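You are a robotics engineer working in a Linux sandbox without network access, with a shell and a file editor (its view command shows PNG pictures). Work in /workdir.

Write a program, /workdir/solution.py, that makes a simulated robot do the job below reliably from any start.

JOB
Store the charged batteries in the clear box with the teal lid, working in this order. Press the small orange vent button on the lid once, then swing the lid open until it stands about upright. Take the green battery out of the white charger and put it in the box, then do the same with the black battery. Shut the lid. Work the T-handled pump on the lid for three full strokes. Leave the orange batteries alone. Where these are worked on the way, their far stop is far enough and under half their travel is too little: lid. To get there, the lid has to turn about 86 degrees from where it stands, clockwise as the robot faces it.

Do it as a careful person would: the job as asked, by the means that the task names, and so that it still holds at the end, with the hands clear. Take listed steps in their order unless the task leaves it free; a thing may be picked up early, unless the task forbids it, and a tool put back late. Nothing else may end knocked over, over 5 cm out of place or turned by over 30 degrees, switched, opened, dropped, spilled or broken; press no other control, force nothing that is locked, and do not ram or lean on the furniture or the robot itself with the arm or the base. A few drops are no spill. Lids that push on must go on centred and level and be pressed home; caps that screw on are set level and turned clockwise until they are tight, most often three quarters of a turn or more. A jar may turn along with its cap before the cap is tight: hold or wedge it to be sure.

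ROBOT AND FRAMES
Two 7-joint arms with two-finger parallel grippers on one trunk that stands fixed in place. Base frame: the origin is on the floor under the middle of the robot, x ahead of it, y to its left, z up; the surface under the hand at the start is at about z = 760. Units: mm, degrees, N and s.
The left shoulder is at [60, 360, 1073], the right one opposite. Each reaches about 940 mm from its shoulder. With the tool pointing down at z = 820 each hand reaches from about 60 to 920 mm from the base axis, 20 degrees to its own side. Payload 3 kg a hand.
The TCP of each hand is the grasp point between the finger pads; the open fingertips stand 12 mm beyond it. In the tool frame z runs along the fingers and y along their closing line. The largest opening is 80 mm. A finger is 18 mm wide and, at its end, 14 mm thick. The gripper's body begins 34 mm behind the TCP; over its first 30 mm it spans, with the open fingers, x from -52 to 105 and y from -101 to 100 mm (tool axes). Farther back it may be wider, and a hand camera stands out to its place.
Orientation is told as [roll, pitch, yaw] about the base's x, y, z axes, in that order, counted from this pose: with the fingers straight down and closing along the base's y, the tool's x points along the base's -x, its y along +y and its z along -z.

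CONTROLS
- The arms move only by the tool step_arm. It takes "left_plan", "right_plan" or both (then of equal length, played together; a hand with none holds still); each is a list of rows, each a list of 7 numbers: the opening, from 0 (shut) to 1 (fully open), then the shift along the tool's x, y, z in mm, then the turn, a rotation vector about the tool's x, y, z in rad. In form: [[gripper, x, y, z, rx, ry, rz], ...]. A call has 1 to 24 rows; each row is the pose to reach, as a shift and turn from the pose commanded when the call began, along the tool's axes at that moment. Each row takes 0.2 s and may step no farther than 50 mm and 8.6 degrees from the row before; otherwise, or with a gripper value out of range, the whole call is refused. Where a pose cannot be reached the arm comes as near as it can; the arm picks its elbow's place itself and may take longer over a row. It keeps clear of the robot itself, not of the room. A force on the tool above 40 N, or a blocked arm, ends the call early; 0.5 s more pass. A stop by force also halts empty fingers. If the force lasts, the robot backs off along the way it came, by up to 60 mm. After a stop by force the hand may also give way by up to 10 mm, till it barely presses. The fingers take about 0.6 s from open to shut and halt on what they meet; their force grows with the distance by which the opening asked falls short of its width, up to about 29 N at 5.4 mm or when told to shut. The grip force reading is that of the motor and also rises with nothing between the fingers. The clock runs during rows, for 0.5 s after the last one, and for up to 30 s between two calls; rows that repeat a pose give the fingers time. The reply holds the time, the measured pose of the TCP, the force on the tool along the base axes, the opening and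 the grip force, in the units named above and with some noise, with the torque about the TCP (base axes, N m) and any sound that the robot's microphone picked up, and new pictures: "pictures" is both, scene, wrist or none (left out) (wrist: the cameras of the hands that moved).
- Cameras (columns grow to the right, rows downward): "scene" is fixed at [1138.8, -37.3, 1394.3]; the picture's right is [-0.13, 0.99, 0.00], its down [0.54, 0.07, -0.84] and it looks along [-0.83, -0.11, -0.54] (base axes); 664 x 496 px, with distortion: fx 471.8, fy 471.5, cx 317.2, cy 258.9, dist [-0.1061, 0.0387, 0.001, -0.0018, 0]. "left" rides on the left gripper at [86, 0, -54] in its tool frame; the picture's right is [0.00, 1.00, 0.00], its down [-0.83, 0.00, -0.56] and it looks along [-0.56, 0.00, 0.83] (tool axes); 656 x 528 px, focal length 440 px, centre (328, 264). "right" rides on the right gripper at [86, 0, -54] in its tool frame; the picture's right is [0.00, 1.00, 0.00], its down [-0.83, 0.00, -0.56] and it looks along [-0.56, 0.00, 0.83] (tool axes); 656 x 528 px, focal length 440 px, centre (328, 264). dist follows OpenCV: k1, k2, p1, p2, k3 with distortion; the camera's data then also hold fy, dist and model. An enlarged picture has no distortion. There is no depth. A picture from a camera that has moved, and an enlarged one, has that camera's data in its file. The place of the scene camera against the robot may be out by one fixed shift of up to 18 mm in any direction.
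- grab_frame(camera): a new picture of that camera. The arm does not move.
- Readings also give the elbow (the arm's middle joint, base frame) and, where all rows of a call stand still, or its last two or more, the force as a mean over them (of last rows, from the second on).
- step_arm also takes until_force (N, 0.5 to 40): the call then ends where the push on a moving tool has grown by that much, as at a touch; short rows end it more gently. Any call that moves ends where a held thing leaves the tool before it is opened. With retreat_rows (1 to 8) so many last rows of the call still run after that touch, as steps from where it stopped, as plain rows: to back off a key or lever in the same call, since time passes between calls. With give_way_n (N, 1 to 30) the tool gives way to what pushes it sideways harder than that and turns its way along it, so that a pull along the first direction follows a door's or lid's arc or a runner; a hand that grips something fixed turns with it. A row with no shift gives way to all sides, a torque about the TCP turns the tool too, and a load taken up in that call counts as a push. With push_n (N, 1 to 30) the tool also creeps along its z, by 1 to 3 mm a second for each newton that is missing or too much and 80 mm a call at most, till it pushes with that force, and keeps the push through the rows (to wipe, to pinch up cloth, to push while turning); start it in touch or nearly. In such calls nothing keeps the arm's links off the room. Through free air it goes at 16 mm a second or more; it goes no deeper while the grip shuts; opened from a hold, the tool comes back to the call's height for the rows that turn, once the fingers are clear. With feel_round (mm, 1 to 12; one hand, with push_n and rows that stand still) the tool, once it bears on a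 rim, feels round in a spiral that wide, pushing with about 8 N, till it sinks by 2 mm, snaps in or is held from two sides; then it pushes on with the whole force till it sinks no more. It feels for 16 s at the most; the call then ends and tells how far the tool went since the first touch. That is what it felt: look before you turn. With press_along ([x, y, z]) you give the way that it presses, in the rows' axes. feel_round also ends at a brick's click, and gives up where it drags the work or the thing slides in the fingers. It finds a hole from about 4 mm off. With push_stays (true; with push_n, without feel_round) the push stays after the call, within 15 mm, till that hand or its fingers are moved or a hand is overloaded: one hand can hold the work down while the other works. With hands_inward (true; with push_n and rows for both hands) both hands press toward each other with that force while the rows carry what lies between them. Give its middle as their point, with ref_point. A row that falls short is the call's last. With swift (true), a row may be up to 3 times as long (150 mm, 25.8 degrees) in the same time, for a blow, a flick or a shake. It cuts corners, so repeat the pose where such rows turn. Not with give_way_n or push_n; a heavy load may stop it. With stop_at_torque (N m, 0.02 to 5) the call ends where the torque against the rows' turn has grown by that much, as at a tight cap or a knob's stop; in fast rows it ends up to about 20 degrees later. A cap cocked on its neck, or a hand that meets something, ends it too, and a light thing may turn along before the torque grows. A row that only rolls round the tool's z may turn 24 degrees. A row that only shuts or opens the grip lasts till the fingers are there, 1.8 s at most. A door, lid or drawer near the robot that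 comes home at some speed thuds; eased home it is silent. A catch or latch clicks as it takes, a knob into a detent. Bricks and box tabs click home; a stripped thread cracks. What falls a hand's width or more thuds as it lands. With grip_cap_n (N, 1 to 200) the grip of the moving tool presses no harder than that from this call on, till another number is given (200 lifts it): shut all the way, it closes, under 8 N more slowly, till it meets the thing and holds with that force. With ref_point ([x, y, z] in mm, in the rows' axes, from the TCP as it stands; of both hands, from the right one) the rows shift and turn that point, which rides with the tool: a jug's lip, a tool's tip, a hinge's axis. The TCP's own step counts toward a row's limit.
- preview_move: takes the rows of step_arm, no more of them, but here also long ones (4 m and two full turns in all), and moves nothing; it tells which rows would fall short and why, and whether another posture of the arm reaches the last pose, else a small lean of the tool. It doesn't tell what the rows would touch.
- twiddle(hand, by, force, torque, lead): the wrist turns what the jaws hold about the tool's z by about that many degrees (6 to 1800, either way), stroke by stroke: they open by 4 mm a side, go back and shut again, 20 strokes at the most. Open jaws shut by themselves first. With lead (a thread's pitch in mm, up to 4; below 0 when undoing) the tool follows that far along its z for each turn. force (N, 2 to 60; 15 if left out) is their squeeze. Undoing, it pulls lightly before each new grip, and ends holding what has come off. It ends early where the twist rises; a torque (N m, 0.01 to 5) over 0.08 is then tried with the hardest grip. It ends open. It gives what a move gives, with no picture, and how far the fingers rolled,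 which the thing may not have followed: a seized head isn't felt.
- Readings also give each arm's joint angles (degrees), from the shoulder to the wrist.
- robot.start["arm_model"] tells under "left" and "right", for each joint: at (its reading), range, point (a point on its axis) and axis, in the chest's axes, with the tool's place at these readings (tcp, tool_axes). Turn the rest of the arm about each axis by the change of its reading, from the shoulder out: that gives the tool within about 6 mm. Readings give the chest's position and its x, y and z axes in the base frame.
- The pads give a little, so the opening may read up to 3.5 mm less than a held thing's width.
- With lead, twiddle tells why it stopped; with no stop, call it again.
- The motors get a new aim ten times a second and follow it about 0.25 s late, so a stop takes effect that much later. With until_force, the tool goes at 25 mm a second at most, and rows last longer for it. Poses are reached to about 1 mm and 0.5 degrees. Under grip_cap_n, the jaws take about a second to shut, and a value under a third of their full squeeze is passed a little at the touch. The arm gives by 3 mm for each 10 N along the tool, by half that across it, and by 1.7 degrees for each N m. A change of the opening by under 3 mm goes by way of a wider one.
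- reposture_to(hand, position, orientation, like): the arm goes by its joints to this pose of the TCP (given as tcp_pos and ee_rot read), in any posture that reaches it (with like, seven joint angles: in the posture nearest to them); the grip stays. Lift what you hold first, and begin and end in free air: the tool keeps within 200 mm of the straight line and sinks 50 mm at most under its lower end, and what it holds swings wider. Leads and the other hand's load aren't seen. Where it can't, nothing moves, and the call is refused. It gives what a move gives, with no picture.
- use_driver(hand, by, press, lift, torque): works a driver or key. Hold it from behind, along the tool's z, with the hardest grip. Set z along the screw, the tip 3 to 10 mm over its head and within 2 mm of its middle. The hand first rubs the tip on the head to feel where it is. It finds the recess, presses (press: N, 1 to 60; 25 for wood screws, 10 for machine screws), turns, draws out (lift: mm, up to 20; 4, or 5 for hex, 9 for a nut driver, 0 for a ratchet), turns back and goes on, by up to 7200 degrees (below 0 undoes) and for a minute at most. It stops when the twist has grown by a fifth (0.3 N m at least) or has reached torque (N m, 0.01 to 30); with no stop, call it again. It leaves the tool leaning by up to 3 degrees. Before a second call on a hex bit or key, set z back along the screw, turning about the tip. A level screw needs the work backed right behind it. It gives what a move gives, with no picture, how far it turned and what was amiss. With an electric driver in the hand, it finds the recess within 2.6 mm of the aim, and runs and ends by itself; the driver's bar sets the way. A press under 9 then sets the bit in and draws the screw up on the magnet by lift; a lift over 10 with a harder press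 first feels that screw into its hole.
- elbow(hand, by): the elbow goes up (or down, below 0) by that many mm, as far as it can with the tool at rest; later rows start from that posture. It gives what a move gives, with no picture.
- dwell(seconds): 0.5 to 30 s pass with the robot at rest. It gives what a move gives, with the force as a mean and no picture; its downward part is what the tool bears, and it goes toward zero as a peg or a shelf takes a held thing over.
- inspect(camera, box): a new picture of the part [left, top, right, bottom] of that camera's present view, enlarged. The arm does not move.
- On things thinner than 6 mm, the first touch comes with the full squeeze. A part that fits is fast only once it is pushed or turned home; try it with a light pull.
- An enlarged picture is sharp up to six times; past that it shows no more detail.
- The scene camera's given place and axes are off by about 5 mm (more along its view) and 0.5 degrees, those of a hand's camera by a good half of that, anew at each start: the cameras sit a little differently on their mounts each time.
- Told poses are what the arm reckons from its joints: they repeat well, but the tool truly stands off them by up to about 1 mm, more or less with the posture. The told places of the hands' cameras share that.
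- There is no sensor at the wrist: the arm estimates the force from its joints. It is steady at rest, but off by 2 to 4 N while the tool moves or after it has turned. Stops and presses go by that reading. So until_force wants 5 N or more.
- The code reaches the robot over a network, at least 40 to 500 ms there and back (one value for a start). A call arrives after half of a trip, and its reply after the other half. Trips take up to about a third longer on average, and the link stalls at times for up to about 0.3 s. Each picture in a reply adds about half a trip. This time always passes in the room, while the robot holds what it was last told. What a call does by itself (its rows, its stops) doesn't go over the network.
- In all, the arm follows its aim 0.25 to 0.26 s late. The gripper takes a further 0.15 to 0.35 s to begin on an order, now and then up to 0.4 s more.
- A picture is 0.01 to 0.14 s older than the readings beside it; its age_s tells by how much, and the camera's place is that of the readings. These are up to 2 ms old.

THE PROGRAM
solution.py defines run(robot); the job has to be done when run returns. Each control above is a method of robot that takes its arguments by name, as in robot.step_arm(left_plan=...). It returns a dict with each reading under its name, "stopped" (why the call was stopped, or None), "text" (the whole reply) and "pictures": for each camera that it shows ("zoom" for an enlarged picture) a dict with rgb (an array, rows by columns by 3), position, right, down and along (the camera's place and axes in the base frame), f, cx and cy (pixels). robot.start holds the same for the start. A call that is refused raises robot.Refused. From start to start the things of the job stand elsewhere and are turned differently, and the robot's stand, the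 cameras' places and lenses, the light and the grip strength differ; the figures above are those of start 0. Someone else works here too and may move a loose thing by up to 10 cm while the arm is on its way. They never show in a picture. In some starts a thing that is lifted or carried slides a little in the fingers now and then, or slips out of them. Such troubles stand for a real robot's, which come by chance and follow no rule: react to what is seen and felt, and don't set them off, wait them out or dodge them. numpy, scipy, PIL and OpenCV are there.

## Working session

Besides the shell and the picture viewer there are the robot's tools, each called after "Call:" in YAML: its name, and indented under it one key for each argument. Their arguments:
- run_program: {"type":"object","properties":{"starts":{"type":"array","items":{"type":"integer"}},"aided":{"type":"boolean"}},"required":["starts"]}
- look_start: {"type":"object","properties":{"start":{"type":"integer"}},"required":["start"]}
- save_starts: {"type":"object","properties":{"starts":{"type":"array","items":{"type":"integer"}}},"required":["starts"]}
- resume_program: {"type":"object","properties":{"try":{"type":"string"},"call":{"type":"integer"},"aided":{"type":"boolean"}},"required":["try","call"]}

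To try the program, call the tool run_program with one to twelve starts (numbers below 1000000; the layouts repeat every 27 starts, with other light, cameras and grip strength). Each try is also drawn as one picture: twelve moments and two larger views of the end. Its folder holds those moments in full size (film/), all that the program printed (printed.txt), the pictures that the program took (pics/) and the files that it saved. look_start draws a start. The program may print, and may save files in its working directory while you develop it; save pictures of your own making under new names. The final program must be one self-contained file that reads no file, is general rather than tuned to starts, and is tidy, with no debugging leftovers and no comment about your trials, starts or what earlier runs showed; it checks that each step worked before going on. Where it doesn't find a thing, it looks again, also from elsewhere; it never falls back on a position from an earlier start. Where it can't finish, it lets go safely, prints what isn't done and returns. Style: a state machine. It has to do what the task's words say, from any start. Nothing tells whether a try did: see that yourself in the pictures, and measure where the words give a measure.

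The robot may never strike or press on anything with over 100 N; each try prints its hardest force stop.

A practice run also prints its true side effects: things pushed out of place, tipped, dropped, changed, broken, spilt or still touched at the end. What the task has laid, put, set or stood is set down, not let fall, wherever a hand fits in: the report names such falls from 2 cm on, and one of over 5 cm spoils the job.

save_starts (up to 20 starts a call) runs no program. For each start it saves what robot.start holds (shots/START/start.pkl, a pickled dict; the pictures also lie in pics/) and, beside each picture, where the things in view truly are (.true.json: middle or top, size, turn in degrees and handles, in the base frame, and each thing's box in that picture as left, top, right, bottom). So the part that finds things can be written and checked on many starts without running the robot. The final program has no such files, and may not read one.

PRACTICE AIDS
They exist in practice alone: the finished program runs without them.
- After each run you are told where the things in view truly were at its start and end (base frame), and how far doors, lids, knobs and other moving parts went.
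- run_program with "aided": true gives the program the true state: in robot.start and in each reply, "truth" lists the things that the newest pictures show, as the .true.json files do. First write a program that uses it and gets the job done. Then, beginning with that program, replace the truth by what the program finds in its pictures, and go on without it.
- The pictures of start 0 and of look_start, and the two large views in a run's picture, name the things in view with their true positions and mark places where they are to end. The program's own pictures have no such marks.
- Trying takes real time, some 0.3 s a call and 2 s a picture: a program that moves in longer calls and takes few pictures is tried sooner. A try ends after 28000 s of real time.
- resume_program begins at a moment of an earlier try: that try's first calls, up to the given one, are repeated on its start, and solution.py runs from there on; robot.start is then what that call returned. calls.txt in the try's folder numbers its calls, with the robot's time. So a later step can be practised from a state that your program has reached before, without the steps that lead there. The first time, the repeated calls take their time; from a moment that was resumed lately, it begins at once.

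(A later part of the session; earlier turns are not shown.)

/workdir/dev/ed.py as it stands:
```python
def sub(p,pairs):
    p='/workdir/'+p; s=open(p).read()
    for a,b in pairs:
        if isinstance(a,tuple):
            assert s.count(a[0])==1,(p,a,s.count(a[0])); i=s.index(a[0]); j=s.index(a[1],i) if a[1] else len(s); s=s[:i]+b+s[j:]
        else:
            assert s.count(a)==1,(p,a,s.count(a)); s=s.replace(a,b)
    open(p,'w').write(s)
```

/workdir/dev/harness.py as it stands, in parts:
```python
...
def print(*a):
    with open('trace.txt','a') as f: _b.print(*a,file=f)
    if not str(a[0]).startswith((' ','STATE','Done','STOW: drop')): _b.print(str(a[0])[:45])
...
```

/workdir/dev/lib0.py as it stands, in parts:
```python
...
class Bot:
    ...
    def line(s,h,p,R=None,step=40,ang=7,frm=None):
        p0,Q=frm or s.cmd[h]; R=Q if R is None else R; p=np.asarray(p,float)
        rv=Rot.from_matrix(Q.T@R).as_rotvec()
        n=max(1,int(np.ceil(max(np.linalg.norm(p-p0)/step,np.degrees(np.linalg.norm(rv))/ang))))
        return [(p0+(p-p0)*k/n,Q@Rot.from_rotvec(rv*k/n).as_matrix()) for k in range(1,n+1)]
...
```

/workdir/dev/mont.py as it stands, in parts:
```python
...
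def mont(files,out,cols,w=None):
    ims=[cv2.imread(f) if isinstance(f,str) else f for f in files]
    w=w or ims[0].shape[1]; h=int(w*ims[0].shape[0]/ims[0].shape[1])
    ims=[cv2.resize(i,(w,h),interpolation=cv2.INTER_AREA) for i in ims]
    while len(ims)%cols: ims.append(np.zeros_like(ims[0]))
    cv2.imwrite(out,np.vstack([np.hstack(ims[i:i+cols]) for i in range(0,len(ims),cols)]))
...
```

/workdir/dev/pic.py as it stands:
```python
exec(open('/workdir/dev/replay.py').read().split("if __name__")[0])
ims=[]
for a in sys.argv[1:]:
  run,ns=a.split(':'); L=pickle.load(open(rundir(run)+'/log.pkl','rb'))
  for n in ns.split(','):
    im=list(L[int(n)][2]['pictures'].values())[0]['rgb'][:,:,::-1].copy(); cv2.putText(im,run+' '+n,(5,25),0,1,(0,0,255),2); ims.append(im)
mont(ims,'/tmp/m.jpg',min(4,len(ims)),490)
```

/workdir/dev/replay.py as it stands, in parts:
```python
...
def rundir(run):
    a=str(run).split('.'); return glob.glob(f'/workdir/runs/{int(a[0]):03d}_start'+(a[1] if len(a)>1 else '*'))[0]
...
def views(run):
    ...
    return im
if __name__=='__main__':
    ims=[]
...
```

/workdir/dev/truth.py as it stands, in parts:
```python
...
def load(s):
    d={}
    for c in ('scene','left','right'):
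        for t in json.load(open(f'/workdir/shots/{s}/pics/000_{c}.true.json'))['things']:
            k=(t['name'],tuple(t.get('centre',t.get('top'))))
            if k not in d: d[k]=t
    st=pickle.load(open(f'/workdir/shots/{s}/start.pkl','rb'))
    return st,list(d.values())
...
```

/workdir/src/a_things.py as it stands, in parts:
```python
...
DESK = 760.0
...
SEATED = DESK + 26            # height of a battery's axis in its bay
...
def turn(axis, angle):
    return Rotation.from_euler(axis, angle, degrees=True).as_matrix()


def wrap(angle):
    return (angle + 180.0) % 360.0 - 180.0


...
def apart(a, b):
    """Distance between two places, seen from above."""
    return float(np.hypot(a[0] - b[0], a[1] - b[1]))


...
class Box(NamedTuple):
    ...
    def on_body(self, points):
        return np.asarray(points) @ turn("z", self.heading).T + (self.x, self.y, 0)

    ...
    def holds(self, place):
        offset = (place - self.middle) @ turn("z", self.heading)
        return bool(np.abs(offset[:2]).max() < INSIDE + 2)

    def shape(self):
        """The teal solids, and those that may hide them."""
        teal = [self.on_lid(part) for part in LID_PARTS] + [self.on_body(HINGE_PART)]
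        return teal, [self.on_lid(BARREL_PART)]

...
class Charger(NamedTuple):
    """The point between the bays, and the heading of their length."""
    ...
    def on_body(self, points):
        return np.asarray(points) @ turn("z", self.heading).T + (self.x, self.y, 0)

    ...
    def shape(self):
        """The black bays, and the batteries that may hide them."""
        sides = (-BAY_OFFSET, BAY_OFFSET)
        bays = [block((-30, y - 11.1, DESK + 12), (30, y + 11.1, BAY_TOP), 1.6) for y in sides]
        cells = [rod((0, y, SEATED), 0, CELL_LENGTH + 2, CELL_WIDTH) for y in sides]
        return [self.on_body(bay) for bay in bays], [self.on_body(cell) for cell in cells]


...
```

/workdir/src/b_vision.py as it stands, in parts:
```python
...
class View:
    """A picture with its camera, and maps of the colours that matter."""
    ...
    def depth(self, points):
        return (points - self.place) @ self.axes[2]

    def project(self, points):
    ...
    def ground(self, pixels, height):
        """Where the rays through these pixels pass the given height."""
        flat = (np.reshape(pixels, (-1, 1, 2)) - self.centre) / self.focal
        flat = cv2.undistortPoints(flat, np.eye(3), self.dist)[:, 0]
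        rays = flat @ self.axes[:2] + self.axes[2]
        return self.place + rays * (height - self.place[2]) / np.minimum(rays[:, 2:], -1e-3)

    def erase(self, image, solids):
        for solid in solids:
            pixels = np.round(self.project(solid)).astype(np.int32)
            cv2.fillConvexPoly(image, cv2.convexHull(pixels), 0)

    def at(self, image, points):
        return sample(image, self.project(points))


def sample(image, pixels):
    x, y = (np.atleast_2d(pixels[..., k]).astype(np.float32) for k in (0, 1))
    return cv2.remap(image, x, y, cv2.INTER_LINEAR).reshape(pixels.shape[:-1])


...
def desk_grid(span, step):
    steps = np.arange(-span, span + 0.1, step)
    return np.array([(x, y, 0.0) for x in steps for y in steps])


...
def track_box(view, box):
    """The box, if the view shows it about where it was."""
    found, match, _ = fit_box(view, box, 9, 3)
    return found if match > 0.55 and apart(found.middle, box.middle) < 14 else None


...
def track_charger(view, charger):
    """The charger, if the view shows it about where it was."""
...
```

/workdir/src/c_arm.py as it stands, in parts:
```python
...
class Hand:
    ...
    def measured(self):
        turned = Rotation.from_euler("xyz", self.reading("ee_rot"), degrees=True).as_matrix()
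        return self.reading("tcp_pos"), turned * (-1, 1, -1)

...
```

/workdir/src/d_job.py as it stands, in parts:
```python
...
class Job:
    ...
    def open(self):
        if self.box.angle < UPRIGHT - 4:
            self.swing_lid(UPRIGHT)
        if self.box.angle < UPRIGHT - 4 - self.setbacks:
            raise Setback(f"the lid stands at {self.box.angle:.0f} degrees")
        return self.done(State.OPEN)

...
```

```bash
cd /workdir && cat > /tmp/t.py <<'E'
exec(open('/workdir/dev/replay.py').read().split("if __name__")[0])
import re
for run,ns in (('11.14',range(120,190)),('11.15',range(60,80))):
  L=pickle.load(open(rundir(run)+'/log.pkl','rb'))
  for n in ns:
    nm,kw,r=L[n]
    if kw.get('until_force')==6: print(n,len(kw['right_plan']),r['right_tcp_pos'],r['right_ee_rot'],r['right_ft_force'],r['right_width'],r['stopped'][:20],r['stopped'][90:330] if n==125 else '',[t['centre'] for t in r['truth'] if 'batter' in t['name'] and apart(t['centre'],r['right_tcp_pos'])<50])
L=pickle.load(open(rundir('11.0')+'/log.pkl','rb'))
for n in range(36,44): print(n,L[n][0],L[n][2].get('clock'),[t['centre'] for t in L[n][2]['truth'] if t['name']=='rechargeable battery' and t['centre'][1]>-60])
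E
python3 /tmp/t.py; python3 dev/pic.py 11.14:122,156 11.15:58 11.8:108
```

```text
125 19 [603.2, -29.4, 802.2] [-0.1, 0.1, -178.0] [0.9, -0.9, 0.4] 20.0 stopped in row 7 (ri commanded pose now lies on the row's line, as far along as the tool got [[604.0, -30.0, 781.0], [639.0, -30.0, 772.0]]
133 20 [603.1, -30.3, 802.2] [-0.1, 0.1, 156.9] [1.3, -1.7, 1.9] 30.7 stopped in row 8 (ri  [[604.0, -30.0, 781.0], [639.0, -30.0, 772.0]]
142 17 [604.6, -30.6, 791.9] [0.2, 15.1, -87.9] [0.7, -0.5, -0.4] 79.8 stopped in row 9 (ri  [[605.0, -30.0, 781.0], [640.0, -30.0, 772.0]]
159 19 [627.5, -55.8, 802.1] [0.3, 0.0, 117.0] [0.6, -0.8, 0.1] 20.6 stopped in row 8 (ri  [[629.0, -56.0, 789.0], [640.0, -29.0, 772.0]]
168 20 [630.0, -56.4, 801.7] [0.3, -0.1, 27.9] [1.1, -1.9, 1.6] 79.8 stopped in row 8 (ri  [[629.0, -56.0, 789.0], [640.0, -29.0, 772.0]]
177 17 [628.6, -55.1, 794.4] [0.3, 0.2, 142.9] [0.2, 1.1, 0.3] 31.4 stopped in row 8 (ri  [[629.0, -56.0, 789.0], [641.0, -29.0, 772.0]]
61 19 [824.2, -83.6, 804.3] [0.2, 15.1, 178.8] [-1.5, 1.1, -0.6] 20.5 stopped in row 8 (ri  [[824.0, -83.0, 781.0], [840.0, -102.0, 785.0], [840.0, -80.0, 772.0]]
69 20 [823.9, -81.9, 803.3] [-0.1, 14.6, 154.3] [-0.1, 0.7, 0.4] 31.5 stopped in row 9 (ri  [[824.0, -83.0, 781.0], [841.0, -102.0, 785.0], [841.0, -80.0, 772.0]]
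77 17 [824.5, -83.6, 787.3] [-0.3, -14.9, 89.0] [1.9, 1.9, 1.3] 79.8 stopped in row 11 (r  [[825.0, -84.0, 781.0], [841.0, -102.0, 785.0], [841.0, -80.0, 772.0]]
36 step_arm 94.0 [[717.0, 2.0, 767.0]]
37 grab_frame None [[717.0, 2.0, 767.0]]
38 step_arm 101.8 [[717.0, 2.0, 767.0]]
39 grab_frame None [[717.0, 2.0, 767.0]]
40 step_arm 103.2 [[717.0, 2.0, 767.0]]
41 step_arm 104.7 [[717.0, 2.0, 767.0]]
42 step_arm 112.6 [[790.0, 29.0, 767.0]]
43 step_arm 114.2 [[790.0, 29.0, 767.0]]
```

View /tmp/m.jpg

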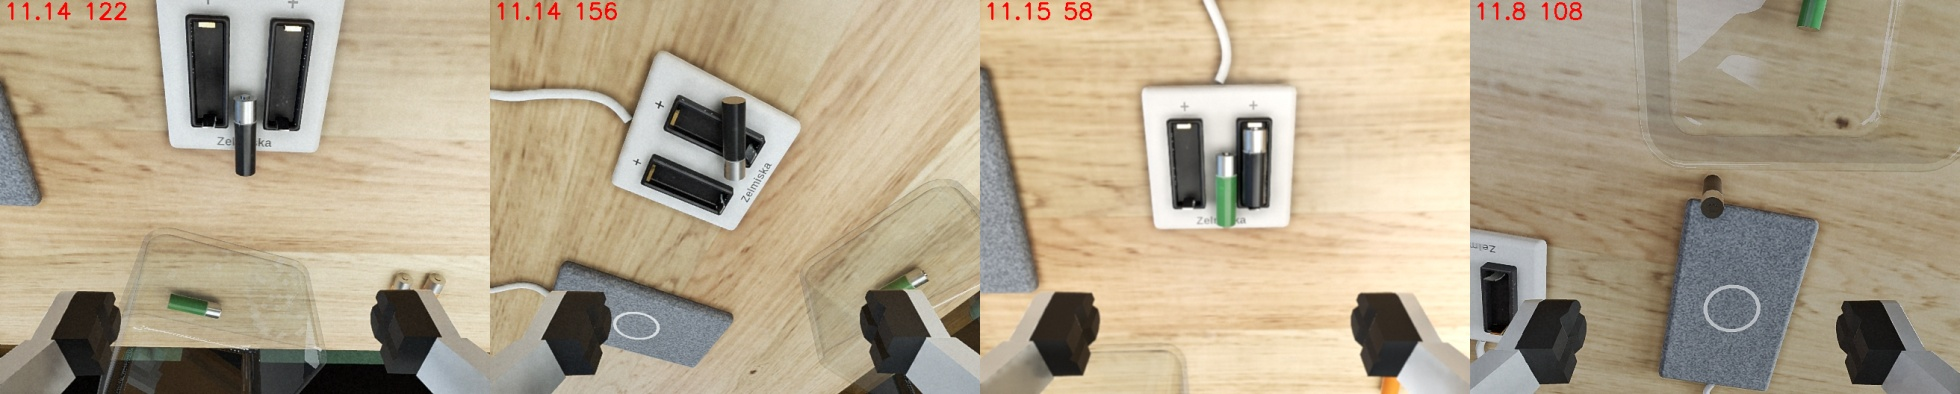

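```bash
cd /workdir && cat > dev/mkset.py <<'E'
"labelled hand views with the lid open -> dev/set/RUN.pkl"
exec(open('/workdir/dev/replay.py').read().split("if __name__")[0])
import re,os
os.makedirs('/workdir/dev/set',exist_ok=True)
for d in sum([sorted(glob.glob(f'/workdir/runs/{int(a):03d}_start*')) for a in sys.argv[1:]],[]):
    run=f"{int(d.split('/')[-1][:3])}.{d.split('start')[1]}"
    L=pickle.load(open(d+'/log.pkl','rb')); txt=open(d+'/trace.txt' if os.path.exists(d+'/trace.txt') else d+'/printed.txt').read()
    m=re.split(r'Done: put the green',txt); sw=int(re.findall(r'#(\d+) ',m[0])[-1]) if len(m)>1 else 1e9
    s=sorted([t['centre'] for t in L[0][2]['truth'] if t['name']=='rechargeable battery' and t['centre'][2]>780],key=lambda p:p[1]); P={'black':s[0],'green':s[-1]}; C0=np.mean([s[0],s[-1]],0); ch=Charger(*C0[:2],0); box=None; out=[]; seen=set()
    for n,c,v,B,bats in views(run):
        box=B or box
        for t in L[n][2]['truth']:
            if t['name']=='battery charger': ch=Charger(*t['centre'][:2],t['yaw']+90)
        bats=[t for t in bats if min(apart(t['centre'],C0+(-200,y,0)) for y in(-150,-180))>14]
        still,mov=('black','green') if n<=sw else ('green','black'); now={}
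        bats.sort(key=lambda t:apart(t['centre'],P[still]))
        if bats and (len(bats)>1 or apart(bats[0]['centre'],P[still])<25): now[still]=bats.pop(0)
        if bats: now[mov]=bats[0]
        for k,t in now.items(): P[k]=t['centre']
        key=(tuple((v.place/8).round()),str(P))
        if c=='scene' or box.angle<45 or key in seen: continue
        seen.add(key); est=track_charger(v,ch) or ch
        out.append(dict(id=f'{run}:{n}',pic={k:x for k,x in v.pic.items()},place=v.place,axes=v.axes,clear=v.clear.astype(np.uint8),box=track_box(v,box) or box,ch=est,true_ch=ch,now=now,mov=mov,tcp=v.hand.measured()[0]))
    pickle.dump(out,open(f'/workdir/dev/set/{run}.pkl','wb')); print(run,len(out),end='; ')
E
timeout 570 python3 dev/mkset.py 8 9 11
```

```text
8.12 19; 8.16 10; 8.3 10; 8.4 18; 8.6 10; 8.8 20; 9.12 15; 9.14 12; 9.15 13; 9.16 9; 9.2 12; 9.4 12; 9.5 9; 9.7 9; 9.8 11; 11.0 7; 11.11 28; 11.14 39; 11.15 17; 11.18 11; 11.2 4; 11.3 44; 11.5 42; 11.7 16; 11.8 25; 
```

```bash
cd /workdir && cat > dev/det.py <<'E'
def bears(self, places):
    offset = (places - self.on_body((0, 0, 0))) @ turn("z", self.heading)
    return np.abs(offset[..., :2]).max(-1) < 50
Charger.bears=bears
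def square(span, step):
    steps = np.arange(-span, span + 0.1, step)
    return np.stack(np.meshgrid(steps, steps, [0.0], indexing="ij"), -1)[:, :, 0]
WINDOW=square(36,1.5)
def maps(view, colour, box, charger):
    sleeve = np.clip(view.green / 0.15 - 0.1, 0, 1)
    if colour == "black":
        sleeve = np.clip(np.log(0.75 / (view.light + 0.01)) / 1.2, 0, 1) * (1 - sleeve)
    free, open_ = np.ones_like(sleeve), view.clear.copy()
    view.erase(free, charger.shape()[0] * (colour == "black"))
    view.erase(open_, box.shape()[0])
    grid = square(330, 1.5) + view.ground(view.centre - (0, 60), DESK + 8)[0]
    grid[charger.bears(grid), 2] = SEATED
    px = view.project(grid)
    grey = np.clip(1.3 - np.abs(view.warm) / 0.2, 0, 1) * np.clip(view.light / 0.3 - 1, 0, 1)
    return grid, [sample(m, px) for m in (sleeve, free, open_, grey)]
def detect(view, colour, box, charger):
    grid,(S,free,seen,grey)=maps(view,colour,box,charger)
    S=S*seen
    A=S*free; B=grey*seen*(1-free)
    body=A-B-0.3*(1-S)*free
    ring=-1.2*A-0.25*(1-seen)
    cap=0.6*B+0.2*grey*seen*free-0.25*A
    best=np.full(S.shape,-9,np.float32); hd=np.zeros(S.shape)
    for heading in range(0,360,6):
        along,across,_=np.moveaxis(WINDOW@turn('z',heading),-1,0); across=np.abs(across)
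        d=np.maximum(np.abs(along+7.5)-17.5,across-6.5)
        ks=(d<0, (d>2.5)&(d<8)&(along<22), (np.abs(along-17.5)<7.5)&(across<4.5))
        sc=sum(cv2.filter2D(m,-1,np.float32(k)/k.sum()) for m,k in zip((body,ring,cap),ks))
        hd[sc>best]=heading; best=np.maximum(best,sc)
    return grid,best,hd
E
cat > dev/dv.py <<'E'
exec(open('/workdir/dev/replay.py').read().split("if __name__")[0])
exec(open('/workdir/dev/det.py').read())
import multiprocessing as mp
cv2.setNumThreads(1)
def crop(v,rgb,p,txt,cell=None):
    px=v.project(np.array(p,float)); h=45*v.focal[0]/v.depth(np.array(p,float)); k=60/h; M=np.array([[k,0,60-k*px[0]],[0,k,60-k*px[1]]])
    im=cv2.warpAffine(rgb[:,:,::-1].copy(),M,(120,120))
    if cell is not None:
        a,b=[tuple(int(x) for x in M@np.r_[v.project(cell[0]+turn('z',cell[1])[:,0]*s),1]) for s in(-25,25)]; cv2.line(im,a,b,(255,0,255),1); cv2.circle(im,b,3,(255,0,255),1)
    for i,t in enumerate(txt.split('|')): cv2.putText(im,t,(1,10+106*i),0,.4,(0,0,255),1)
    return im
def work(f):
    R=[]
    for d in pickle.load(open(f,'rb')):
        v=View(d['pic'],d['place'],d['axes']); v.clear=d['clear'].astype(np.float32)
        for col in('green','black'):
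            if col=='black' and d['mov']=='green' and hash(d['id'][-1])%1==0 and d['id'][-1] not in '012': continue
            if col=='green' and d['mov']=='black' and d['id'][-1] not in '012': continue
            grid,best,hd=detect(v,col,d['box'],d['ch']); t=d['now'].get(col); mask=np.zeros(best.shape,bool); r=dict(id=d['id'],col=col)
            if t:
                p=np.array(t['centre']); mask=np.hypot(*(grid-p)[...,:2].transpose(2,0,1))<32
                if mask.any() and v.at(v.clear,p+desk_grid(12,12)).min()>.9:
                    i=np.unravel_index(np.where(mask,best,-9).argmax(),best.shape); o=(p-d['true_ch'].on_body((0,0,0)))
                    hid=np.ones_like(v.clear); v.erase(hid,d['box'].shape()[0])
                    kind='hid' if v.at(hid,p[None])[0]<.5 else 'box' if d['box'].holds(p) else 'seat' if abs(o[0])<3 and abs(abs(o[1])-22)<3 and p[2]<787 else 'chg' if d['true_ch'].bears(p) else 'desk' if p[2]<769 else 'high'
                    e=(grid[i]-p)@turn('z',hd[i]); r.update(kind=kind,s=best[i],e=e[:2],dh=wrap(hd[i]-t['yaw']-90),tilt=t['tilt'],im=crop(v,d['pic']['rgb'],p,f"{d['id']} {col[0]}|{best[i]:.2f} e{e[0]:.0f},{e[1]:.0f}",(grid[i],hd[i])))
            i=np.unravel_index(np.where(mask,-9,best).argmax(),best.shape); r.update(f=best[i],fim=crop(v,d['pic']['rgb'],grid[i],f"{d['id']} {col[0]}|F {best[i]:.2f}",(grid[i],hd[i])))
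            R.append(r)
    return R
if __name__=='__main__':
    t=time.time(); R=sum(mp.Pool(2).map(work,sorted(glob.glob('/workdir/dev/set/*.pkl')),1),[]); pickle.dump(R,open('/tmp/R.pkl','wb')); print(len(R),time.time()-t)
    np.set_printoptions(precision=2)
    for col in('green','black'):
        for kind in('desk','box','high','chg','seat'):
            X=[r for r in R if r['col']==col and r.get('kind')==kind]
            if X: print(col,kind,len(X),'score',np.percentile([r['s'] for r in X],[0,10,50,90]),'along',np.percentile([abs(r['e'][0]) for r in X],[50,90]),'across',np.percentile([abs(r['e'][1]) for r in X],[50,90]),'dh',np.percentile([abs(r['dh']) for r in X],[50,75,90]))
        print(col,'false',np.percentile([r['f'] for r in R if r['col']==col],[50,90,97,100]))
    X=[r for r in R if r.get('kind') not in(None,'hid','seat')]
    mont([r['im'] for r in sorted(X,key=lambda r:r['s'])[:32]]+[r['im'] for r in sorted(X,key=lambda r:-np.hypot(*r['e']*(1,2)))[:16]]+[r['fim'] for r in sorted(R,key=lambda r:-r['f'])[:32]],'/tmp/m.jpg',16,120)
E
export OMP_NUM_THREADS=1 OPENBLAS_NUM_THREADS=1; timeout 570 python3 dev/dv.py
```

```text
(no output)
```

View /tmp/m.jpg

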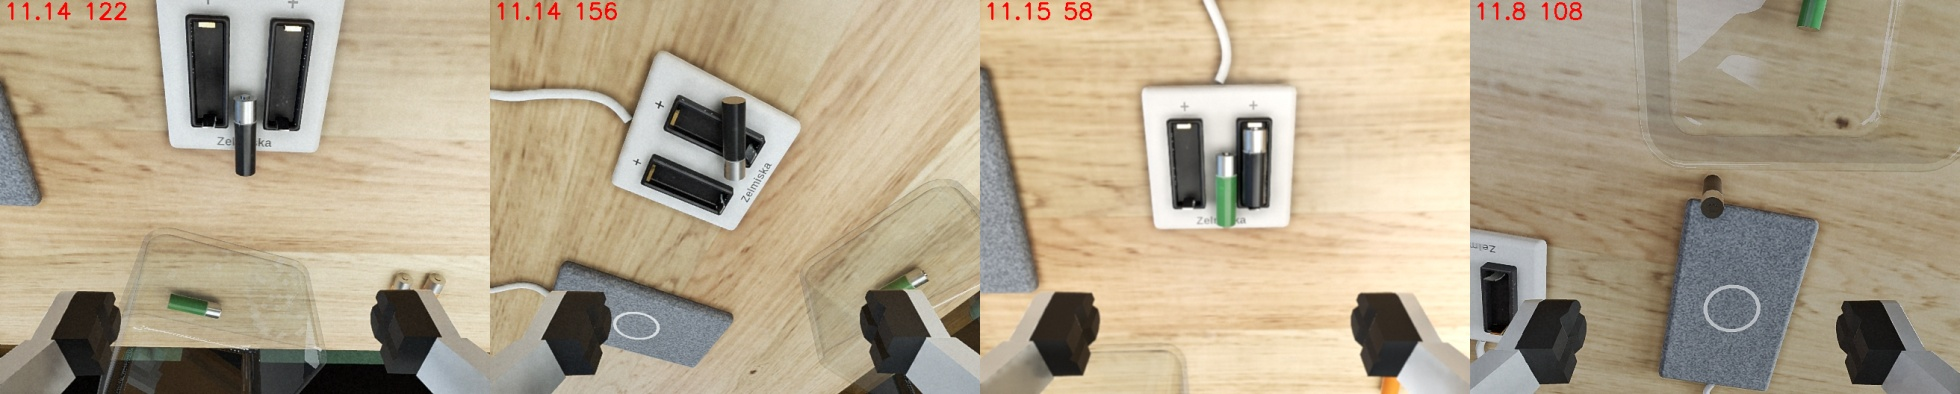

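```bash
cd /workdir && pkill -f dv.py; cat > /tmp/t.py <<'E'
exec(open('/workdir/dev/dv.py').read().split("if __name__=='__main__':\n    t=")[0])
d=pickle.load(open('/workdir/dev/set/9.2.pkl','rb'))[-1]; v=View(d['pic'],d['place'],d['axes'])
import cProfile; cProfile.run("detect(v,'black',d['box'],d['ch'])",sort='tottime')
print([m.dtype for m in maps(v,'black',d['box'],d['ch'])[1]])
E
timeout 100 python3 /tmp/t.py | sed -n '1,12p;$p' | cut -c1-150
```

```text
         3851 function calls (3843 primitive calls) in 1.754 seconds

   Ordered by: internal time

   ncalls  tottime  percall  cumtime  percall filename:lineno(function)
      180    1.609    0.009    1.609    0.009 {filter2D}
        1    0.040    0.040    1.753    1.753 <string>:21(detect)
       60    0.023    0.000    1.647    0.027 {built-in method builtins.sum}
        7    0.013    0.002    0.015    0.002 <string>:231(project)
      188    0.013    0.000    0.013    0.000 {method 'reduce' of 'numpy.ufunc' objects}
       75    0.010    0.000    0.013    0.000 <string>:75(turn)
      240    0.009    0.000    1.624    0.007 <string>:33(<genexpr>)
[dtype('float32'), dtype('float32'), dtype('float32'), dtype('float32')]
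```

```bash
cd /workdir && cat > dev/det.py <<'E'
def bears(self, places):
    offset = (places - self.on_body((0, 0, 0))) @ turn("z", self.heading)
    return np.abs(offset[..., :2]).max(-1) < 50
Charger.bears=bears
def square(span, step):
    steps = np.arange(-span, span + 0.1, step)
    return np.stack(np.meshgrid(steps, steps, [0.0], indexing="ij"), -1)[:, :, 0]
def cell_evidence(view, colour, box, charger):
    tinted = np.clip(view.green / 0.15 - 0.1, 0, 1)
    seen, telling = view.clear.copy(), np.ones_like(tinted)
    view.erase(seen, box.shape()[0])
    if colour == "black":
        tinted = np.clip(np.log(0.75 / (view.light + 0.01)) / 1.2, 0, 1) * (1 - tinted)
        view.erase(telling, charger.shape()[0])
    silver = np.clip(1.3 - np.abs(view.warm) / 0.2, 0, 1) * np.clip(view.light / 0.3 - 1, 0, 1)
    sleeve = np.where(telling, 1.3 * tinted - 0.3, -silver)
    cap = np.where(telling, 0.2 * silver - 0.25 * tinted, 0.6 * silver)
    return sleeve * seen, cap * seen, np.where(seen, -1.2 * tinted * telling, -0.25)
def match_map(view, evidence, charger, centre, span, step, headings):
    grid = square(span, step) + (*centre[:2], DESK + 8)
    grid[charger.bears(grid), 2] = SEATED
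    pixels = view.project(grid)
    evidence = [sample(m, pixels) for m in evidence]
    scores=[]
    for heading in headings:
        along, across, _ = np.moveaxis(square(36, step) @ turn('z', heading), -1, 0); across=np.abs(across)
        d=np.maximum(np.abs(along+7.5)-17.5,across-6.5)
        ks=(d<0, (np.abs(along-17.5)<7.5)&(across<4.5), (d>2.5)&(d<8)&(along<22))
        scores.append(sum(cv2.filter2D(m,-1,np.float32(k)/k.sum()) for m,k in zip(evidence,ks)))
    return grid,np.max(scores,0),np.array(headings)[np.argmax(scores,0)]
def detect(view,colour,box,charger):
    ev=cell_evidence(view,colour,box,charger)
    grid,best,hd=match_map(view,ev,charger,view.ground(view.centre - (0, 60), DESK + 8)[0],330,3,np.arange(0,360,15))
    def fine(mask):
        i=np.unravel_index(np.where(mask,best,-9).argmax(),best.shape)
        g,b,h=match_map(view,ev,charger,grid[i],54,1,hd[i]+np.r_[-12:13:3,168:193:3]); b=b[32:-32,32:-32]; j=tuple(np.add(np.unravel_index(b.argmax(),b.shape),32))
        return g[j],b.max(),h[j]
    return grid,fine
E
python3 - <<'E'
import sys; sys.path.insert(0,'/workdir/dev')
from ed import sub
sub('dev/dv.py',[("grid,best,hd=detect(","grid,fine=detect("),("np.zeros(best.shape,bool)","np.zeros(grid.shape[:2],bool)"),
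("i=np.unravel_index(np.where(mask,best,-9).argmax(),best.shape);","G,S,H=fine(mask);"),("i=np.unravel_index(np.where(mask,-9,best).argmax(),best.shape);","G,S,H=fine(~cv2.dilate(mask.astype(np.uint8),np.ones((11,11))).astype(bool));")])
s=open('/workdir/dev/dv.py').read().replace('grid[i]','G').replace('best[i]','S').replace('hd[i]','H'); open('/workdir/dev/dv.py','w').write(s)
E
export OMP_NUM_THREADS=1 OPENBLAS_NUM_THREADS=1; timeout 570 python3 dev/dv.py
```

```text
556 104.03990197181702
green desk 64 score [0.99 1.06 1.11 1.14] along [1.12 3.17] across [0.61 1.65] dh [  2.   178.25 179.  ]
green box 52 score [0.89 1.05 1.12 1.16] along [ 2.78 15.77] across [1.35 4.87] dh [ 81. 178. 179.]
green high 11 score [-0.13  1.02  1.12  1.15] along [ 3.44 16.79] across [1.54 3.8 ] dh [ 93.  104.5 177. ]
green chg 32 score [0.97 1.06 1.14 1.18] along [ 2.79 13.72] across [1.16 4.13] dh [ 42.  169.  178.9]
green seat 34 score [0.94 1.   1.05 1.16] along [ 6.48 13.36] across [0.53 1.25] dh [  0. 180. 180.]
green false [0.19 0.51 0.66 0.85]
black desk 46 score [0.55 0.7  0.87 0.99] along [1.8  3.15] across [0.41 1.11] dh [  2. 178. 178.]
black box 16 score [0.81 0.85 0.89 0.98] along [3.03 4.44] across [0.63 1.74] dh [ 1.    3.25 50.5 ]
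black high 14 score [0.13 0.13 0.27 0.3 ] along [17.5  23.83] across [2.04 4.94] dh [87. 87. 87.]
black chg 42 score [0.28 0.43 0.86 0.98] along [ 1.73 15.27] across [1.29 5.64] dh [101. 178. 179.]
black seat 46 score [0.08 0.15 0.39 0.5 ] along [ 4.22 24.36] across [2.66 6.06] dh [ 12.   143.25 179.5 ]
black false [0.45 0.66 0.73 0.87]
```

View /tmp/m.jpg

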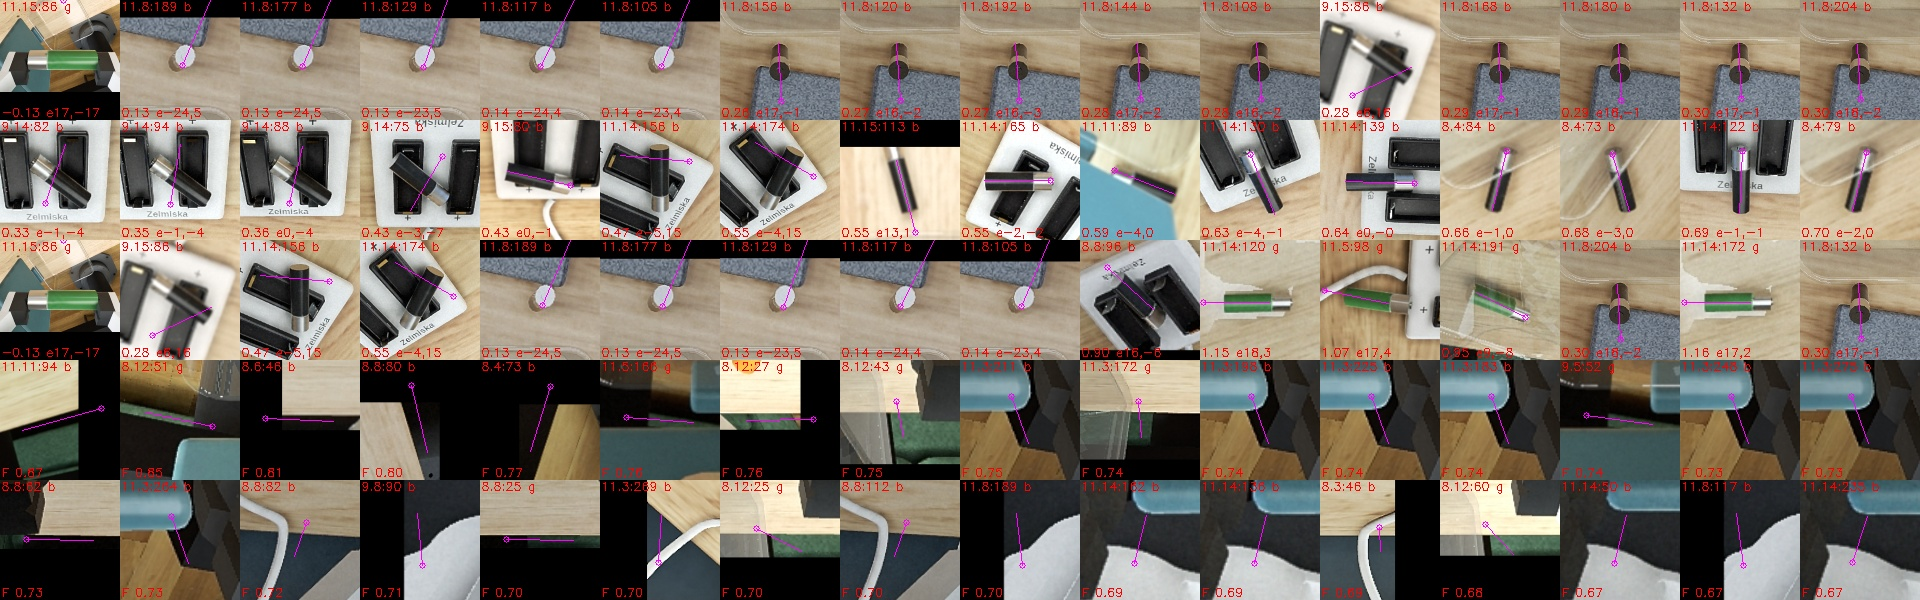

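```bash
cd /workdir && python3 - <<'E'
import sys; sys.path.insert(0,'/workdir/dev')
from ed import sub
sub('dev/det.py',[("view.erase(telling, charger.shape()[0])","view.erase(telling, [bay + 0.15 * (bay - bay.mean(0)) + (0,0,1) for bay in charger.shape()[0]])"),
(("    sleeve = np.where","def match_map"),"""    ground = np.clip(view.light / 0.3 - 0.7, 0, 1) * np.clip(1.3 - 1.3 * tinted, 0, 1)
    sleeve = np.where(telling, 1.5 * tinted - 0.5, -silver)
    cap = np.where(telling, 0.1 * tinted*0, 0.5 * silver)
    return sleeve * seen, cap * seen, np.where(telling, ground, 1) * seen * 1.5
"""),
("""        d=np.maximum(np.abs(along+7.5)-17.5,across-6.5)
        ks=(d<0, (np.abs(along-17.5)<7.5)&(across<4.5), (d>2.5)&(d<8)&(along<22))
        scores.append(sum(""","""        d=np.maximum(np.abs(along)-17.5,across-6.5)
        ks=(d<0, (np.abs(along-25)<7.5)&(across<4.5), (d>2.5)&(d<9)&((along<0)|(across>9)))
        scores.append(-1.5+sum(""")])
sub('dev/dv.py',[("e=(G-p)@turn('z',H);","e=(G-p)@turn('z',H); e[0]=abs(e[0])-7.5;"),("dh=wrap(H-t['yaw']-90)","dh=wrap(2*(H-t['yaw']-90))/2"),("for s in(-25,25)","for s in(-17,32)"),
("X=[r for r in R if r.get('kind') not in(None,'hid','seat')]","X=[r for r in R if r.get('kind') not in(None,'hid','seat') and not(r['id'].startswith('11.8') and r['kind']=='high')]"),
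("r.update(f=S,","S+=.3*d['ch'].bears(G); r.update(f=S,")])
E
export OMP_NUM_THREADS=1 OPENBLAS_NUM_THREADS=1; timeout 570 python3 dev/dv.py
```

```text
556 111.86365056037903
green desk 64 score [0.85 0.9  0.97 0.99] along [1.18 2.81] across [0.6 1.8] dh [1. 1. 2.]
green box 52 score [0.61 0.8  0.98 1.  ] along [2.17 4.36] across [1.33 4.53] dh [ 2.   5.  80.5]
green high 11 score [-0.5   0.88  0.94  0.97] along [2.48 6.66] across [0.75 4.4 ] dh [81. 83. 87.]
green chg 32 score [0.3  0.35 0.55 0.74] along [1.18 5.09] across [2.08 4.76] dh [15. 39. 39.]
green seat 34 score [0.36 0.59 0.65 0.78] along [3.63 5.39] across [0.42 1.23] dh [0. 0. 0.]
green false [-0.5  -0.08  0.28  0.43]
black desk 46 score [0.02 0.46 0.74 0.9 ] along [1.78 2.94] across [0.44 1.17] dh [ 1.  2. 12.]
black box 16 score [0.43 0.64 0.73 0.84] along [2.38 4.24] across [1.03 1.83] dh [ 1.    2.25 50.5 ]
black high 14 score [-0.41 -0.4   0.16  0.21] along [2.24 4.58] across [ 2.3  11.97] dh [84.  86.5 87. ]
black chg 42 score [0.19 0.29 0.7  0.89] along [1.12 5.56] across [1.25 5.46] dh [35.   67.75 76.  ]
black seat 46 score [-0.1   0.18  0.28  0.39] along [4.04 7.02] across [2.14 4.2 ] dh [ 3.  11.5 15. ]
black false [0.27 0.51 0.61 0.69]
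```

View /tmp/m.jpg

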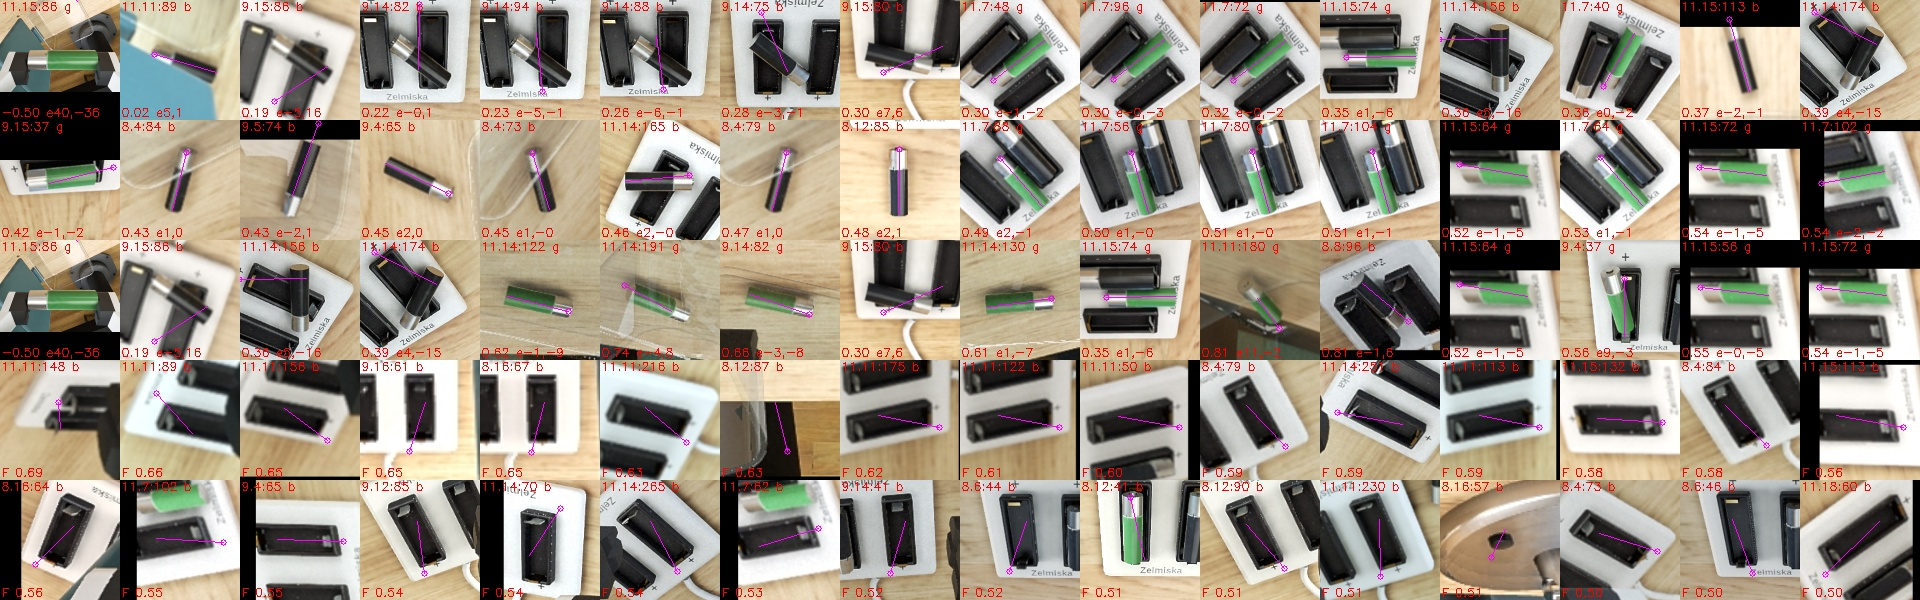

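```bash
cd /workdir && python3 - <<'E'
import sys; sys.path.insert(0,'/workdir/dev')
from ed import sub
sub('dev/det.py',[(("def cell_evidence","def match_map"),'''def cell_evidence(view, colour, box, charger):
    tinted = np.clip(view.green / 0.15 - 0.1, 0, 1)
    seen, off_bays, off_hollows = view.clear.copy(), np.ones_like(tinted), np.ones_like(tinted)
    view.erase(seen, box.shape()[0])
    for mask, scale in ((off_bays, 0.15), (off_hollows, -0.2)):
        view.erase(mask, [bay + scale * (bay - bay.mean(0)) for bay in charger.shape()[0]])
    silver = np.clip(view.light / 0.25 - 1.2, 0, 1) * (1 - tinted)
    sleeve = 1.5 * tinted - 0.5
    if colour == "black":
        tinted = np.clip(np.log(0.8 / (view.light + 0.01)), 0, 1) * (1 - tinted)
        sleeve = np.where(off_bays, 1.5 * tinted - 0.5, -0.5*silver)
    ground = np.clip(view.light / 0.3 - 0.7, 0, 1) * np.clip(1.5 - 1.5 * tinted, 0, 1)
    cap = np.where(off_hollows, 0, 0.5 * silver) + 0.2*off_bays*np.clip(1-np.abs(view.light-.55)/.3,0,1)
    return sleeve * seen, cap * seen, np.where(off_bays, ground, 0.9) * seen * 1.5
''')])
sub('dev/dv.py',[("r.update(kind=kind,s=S,","S+=.3*d['ch'].bears(G); r.update(kind=kind,s=S,"),
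("    mont([r['im'] for r in sorted(X,key=lambda r:r['s'])[:32]]+[r['im'] for r in sorted(X,key=lambda r:-np.hypot(*r['e']*(1,2)))[:16]]+[r['fim'] for r in sorted(R,key=lambda r:-r['f'])[:32]]",
"    mont([r['im'] for r in sorted(X,key=lambda r:r['s']) if r['kind']=='chg' and r['col']=='black'][:32]+[r['fim'] for r in sorted(R,key=lambda r:-r['f'])[:16]]")])
E
export OMP_NUM_THREADS=1 OPENBLAS_NUM_THREADS=1; timeout 570 python3 dev/dv.py | cut -c1-110
```

```text
556 105.85526061058044
green desk 64 score [0.87 0.97 1.06 1.09] along [1.18 2.92] across [0.6  1.77] dh [1. 1. 2.]
green box 52 score [0.66 0.89 1.06 1.11] along [2.12 4.35] across [1.26 2.64] dh [ 2.   11.75 80.5 ]
green high 11 score [-0.45  0.98  1.04  1.05] along [2.34 6.66] across [0.79 4.4 ] dh [78.  81.5 84. ]
green chg 32 score [1.03 1.2  1.26 1.42] along [0.67 4.04] across [1.21 4.19] dh [17. 42. 42.]
green seat 34 score [1.05 1.29 1.41 1.7 ] along [3.25 4.43] across [0.65 1.64] dh [0.  0.  4.2]
green false [-0.3   0.24  0.3   0.43]
black desk 46 score [0.25 0.66 0.93 1.04] along [1.7  2.83] across [0.54 1.35] dh [ 1.  3. 14.]
black box 16 score [0.6  0.81 0.94 1.  ] along [2.49 4.24] across [1.13 1.94] dh [ 1.5  3.  50.5]
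black high 14 score [-0.32 -0.32  0.53  0.59] along [2.46 4.62] across [2.04 3.77] dh [84.  86.5 87. ]
black chg 42 score [0.35 0.52 1.03 1.23] along [0.82 3.83] across [1.16 3.25] dh [ 6.5 66.  78. ]
black seat 46 score [0.05 0.34 0.47 0.68] along [2.91 5.14] across [2.76 5.28] dh [ 3.  9. 12.]
black false [0.38 0.57 0.7  0.88]
```

View /tmp/m.jpg

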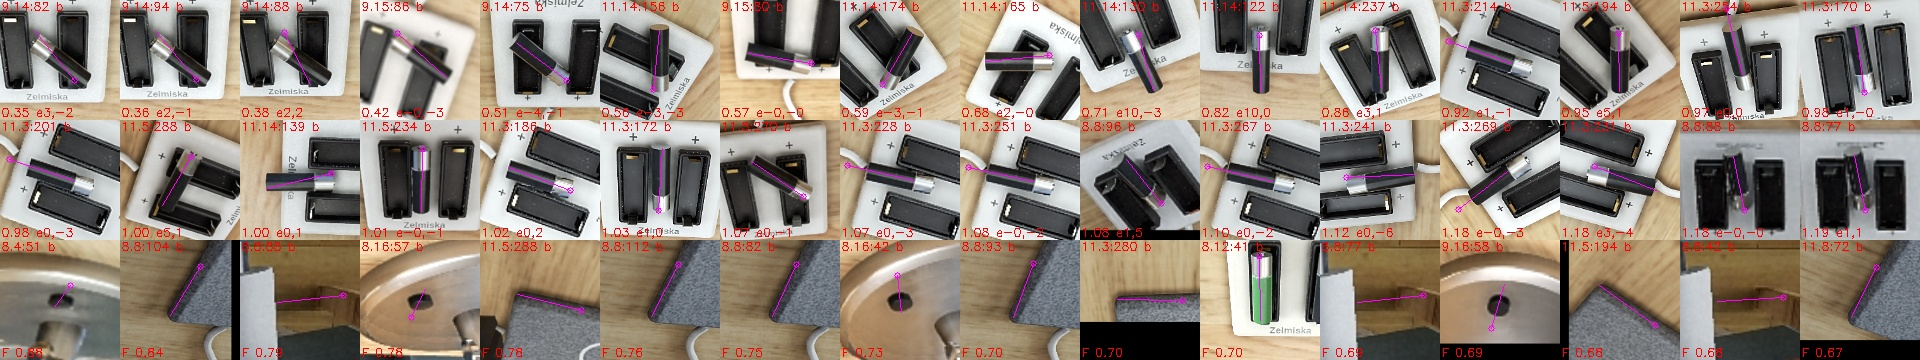

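```bash
cd /workdir && python3 - <<'E'
import sys; sys.path.insert(0,'/workdir/dev')
from ed import sub
sub('dev/det.py',[(("def cell_evidence","def match_map"),'''def outside(view,solids):
    m=np.ones_like(view.clear); view.erase(m,solids); return m
def cell_evidence(view, colour, box, charger):
    seen = view.clear * outside(view, box.shape()[0])
    off_plate, off_bays, off_hollows = [outside(view, [bay + np.multiply(scale, bay - bay.mean(0)) for bay in charger.shape()[0]]) for scale in ((0.7,1.6,0), 0.15, -0.2)]
    tinted = np.clip(view.green / 0.15 - 0.1, 0, 1)
    silver = np.clip(view.light / 0.25 - 1.2, 0, 1)
    sleeve = 1.5 * tinted - 0.5
    cap = 0*tinted
    if colour == "black":
        green=tinted
        tinted = np.clip(np.log(0.75 / (view.light + 0.01))/1.2 + 0.12 * (1-off_plate), 0, 1) * (1 - green)
        sleeve = np.where(off_bays, 1.5 * tinted - 0.5, -0.5*silver-green)
        cap = 0.5 * silver * (1-off_hollows) + 0.3*(off_bays-off_plate)*np.clip(1-np.abs(view.light-.6)/.3,-0.5,1)
    ground = np.clip(view.light / 0.3 - 0.7, 0, 1) * np.clip(1.3 - 1.3 * tinted, 0, 1)
    return sleeve * seen, cap * seen, np.where(off_bays, ground, 0.9) * seen * 1.5
''')])
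sub('dev/dv.py',[("r.update(f=S,","r.update(f=S,fch=bool(d['ch'].bears(G)),fd=apart(G,t['centre'] if t else d['tcp']),"),
("        print(col,'false',np.percentile([r['f'] for r in R if r['col']==col],[50,90,97,100]))","        for on in(0,1): print(col,'false',on,np.sort([r['f']-r['fd']/1000*(1-on) for r in R if r['col']==col and r['fch']==on])[::-1][:12])"),
("key=lambda r:-r['f'])","key=lambda r:-r['f']+r['fd']/1000)"),("=='black'][:32]","=='black'][:16]")])
E
export OMP_NUM_THREADS=1 OPENBLAS_NUM_THREADS=1; timeout 570 python3 dev/dv.py | cut -c1-100
```

```text
556 108.4331693649292
green desk 64 score [0.85 0.9  0.97 0.99] along [1.18 2.81] across [0.6 1.8] dh [1. 1. 2.]
green box 52 score [0.61 0.8  0.98 1.  ] along [2.17 4.36] across [1.33 4.53] dh [ 2.   5.  80.5]
green high 11 score [-0.5   0.88  0.94  0.97] along [2.48 6.66] across [0.75 4.4 ] dh [81. 83. 87.]
green chg 32 score [0.97 1.12 1.2  1.23] along [1.07 4.72] across [1.21 3.03] dh [14.   39.75 42.  ]
green seat 34 score [1.05 1.19 1.21 1.24] along [3.54 4.43] across [0.59 1.38] dh [0. 0. 0.]
green false 0 [ 0.22  0.21  0.19  0.15  0.12  0.07  0.04  0.03  0.02 -0.04 -0.04 -0.04]
green false 1 [ 0.73  0.71  0.71  0.68  0.67  0.41 -0.08 -0.13 -0.15 -0.15 -0.15 -0.16]
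black desk 46 score [0.02 0.46 0.74 0.9 ] along [1.78 2.94] across [0.44 1.17] dh [ 1.  2. 12.]
black box 16 score [0.43 0.64 0.73 0.84] along [2.38 4.24] across [1.03 1.83] dh [ 1.    2.25 50.5 ]
black high 14 score [-0.41 -0.4   0.16  0.21] along [2.24 4.58] across [ 2.3  11.97] dh [84.  86.5 8
black chg 42 score [0.38 0.59 1.   1.27] along [0.8  3.83] across [1.18 3.37] dh [ 7.5 66.  79. ]
black seat 46 score [0.04 0.34 0.47 0.68] along [2.91 5.14] across [2.52 5.28] dh [ 4.5  9.  12. ]
black false 0 [0.4  0.38 0.36 0.28 0.25 0.22 0.22 0.21 0.21 0.21 0.21 0.21]
black false 1 [0.48 0.46 0.45 0.45 0.43 0.38 0.38 0.37 0.35 0.34 0.33 0.33]
```

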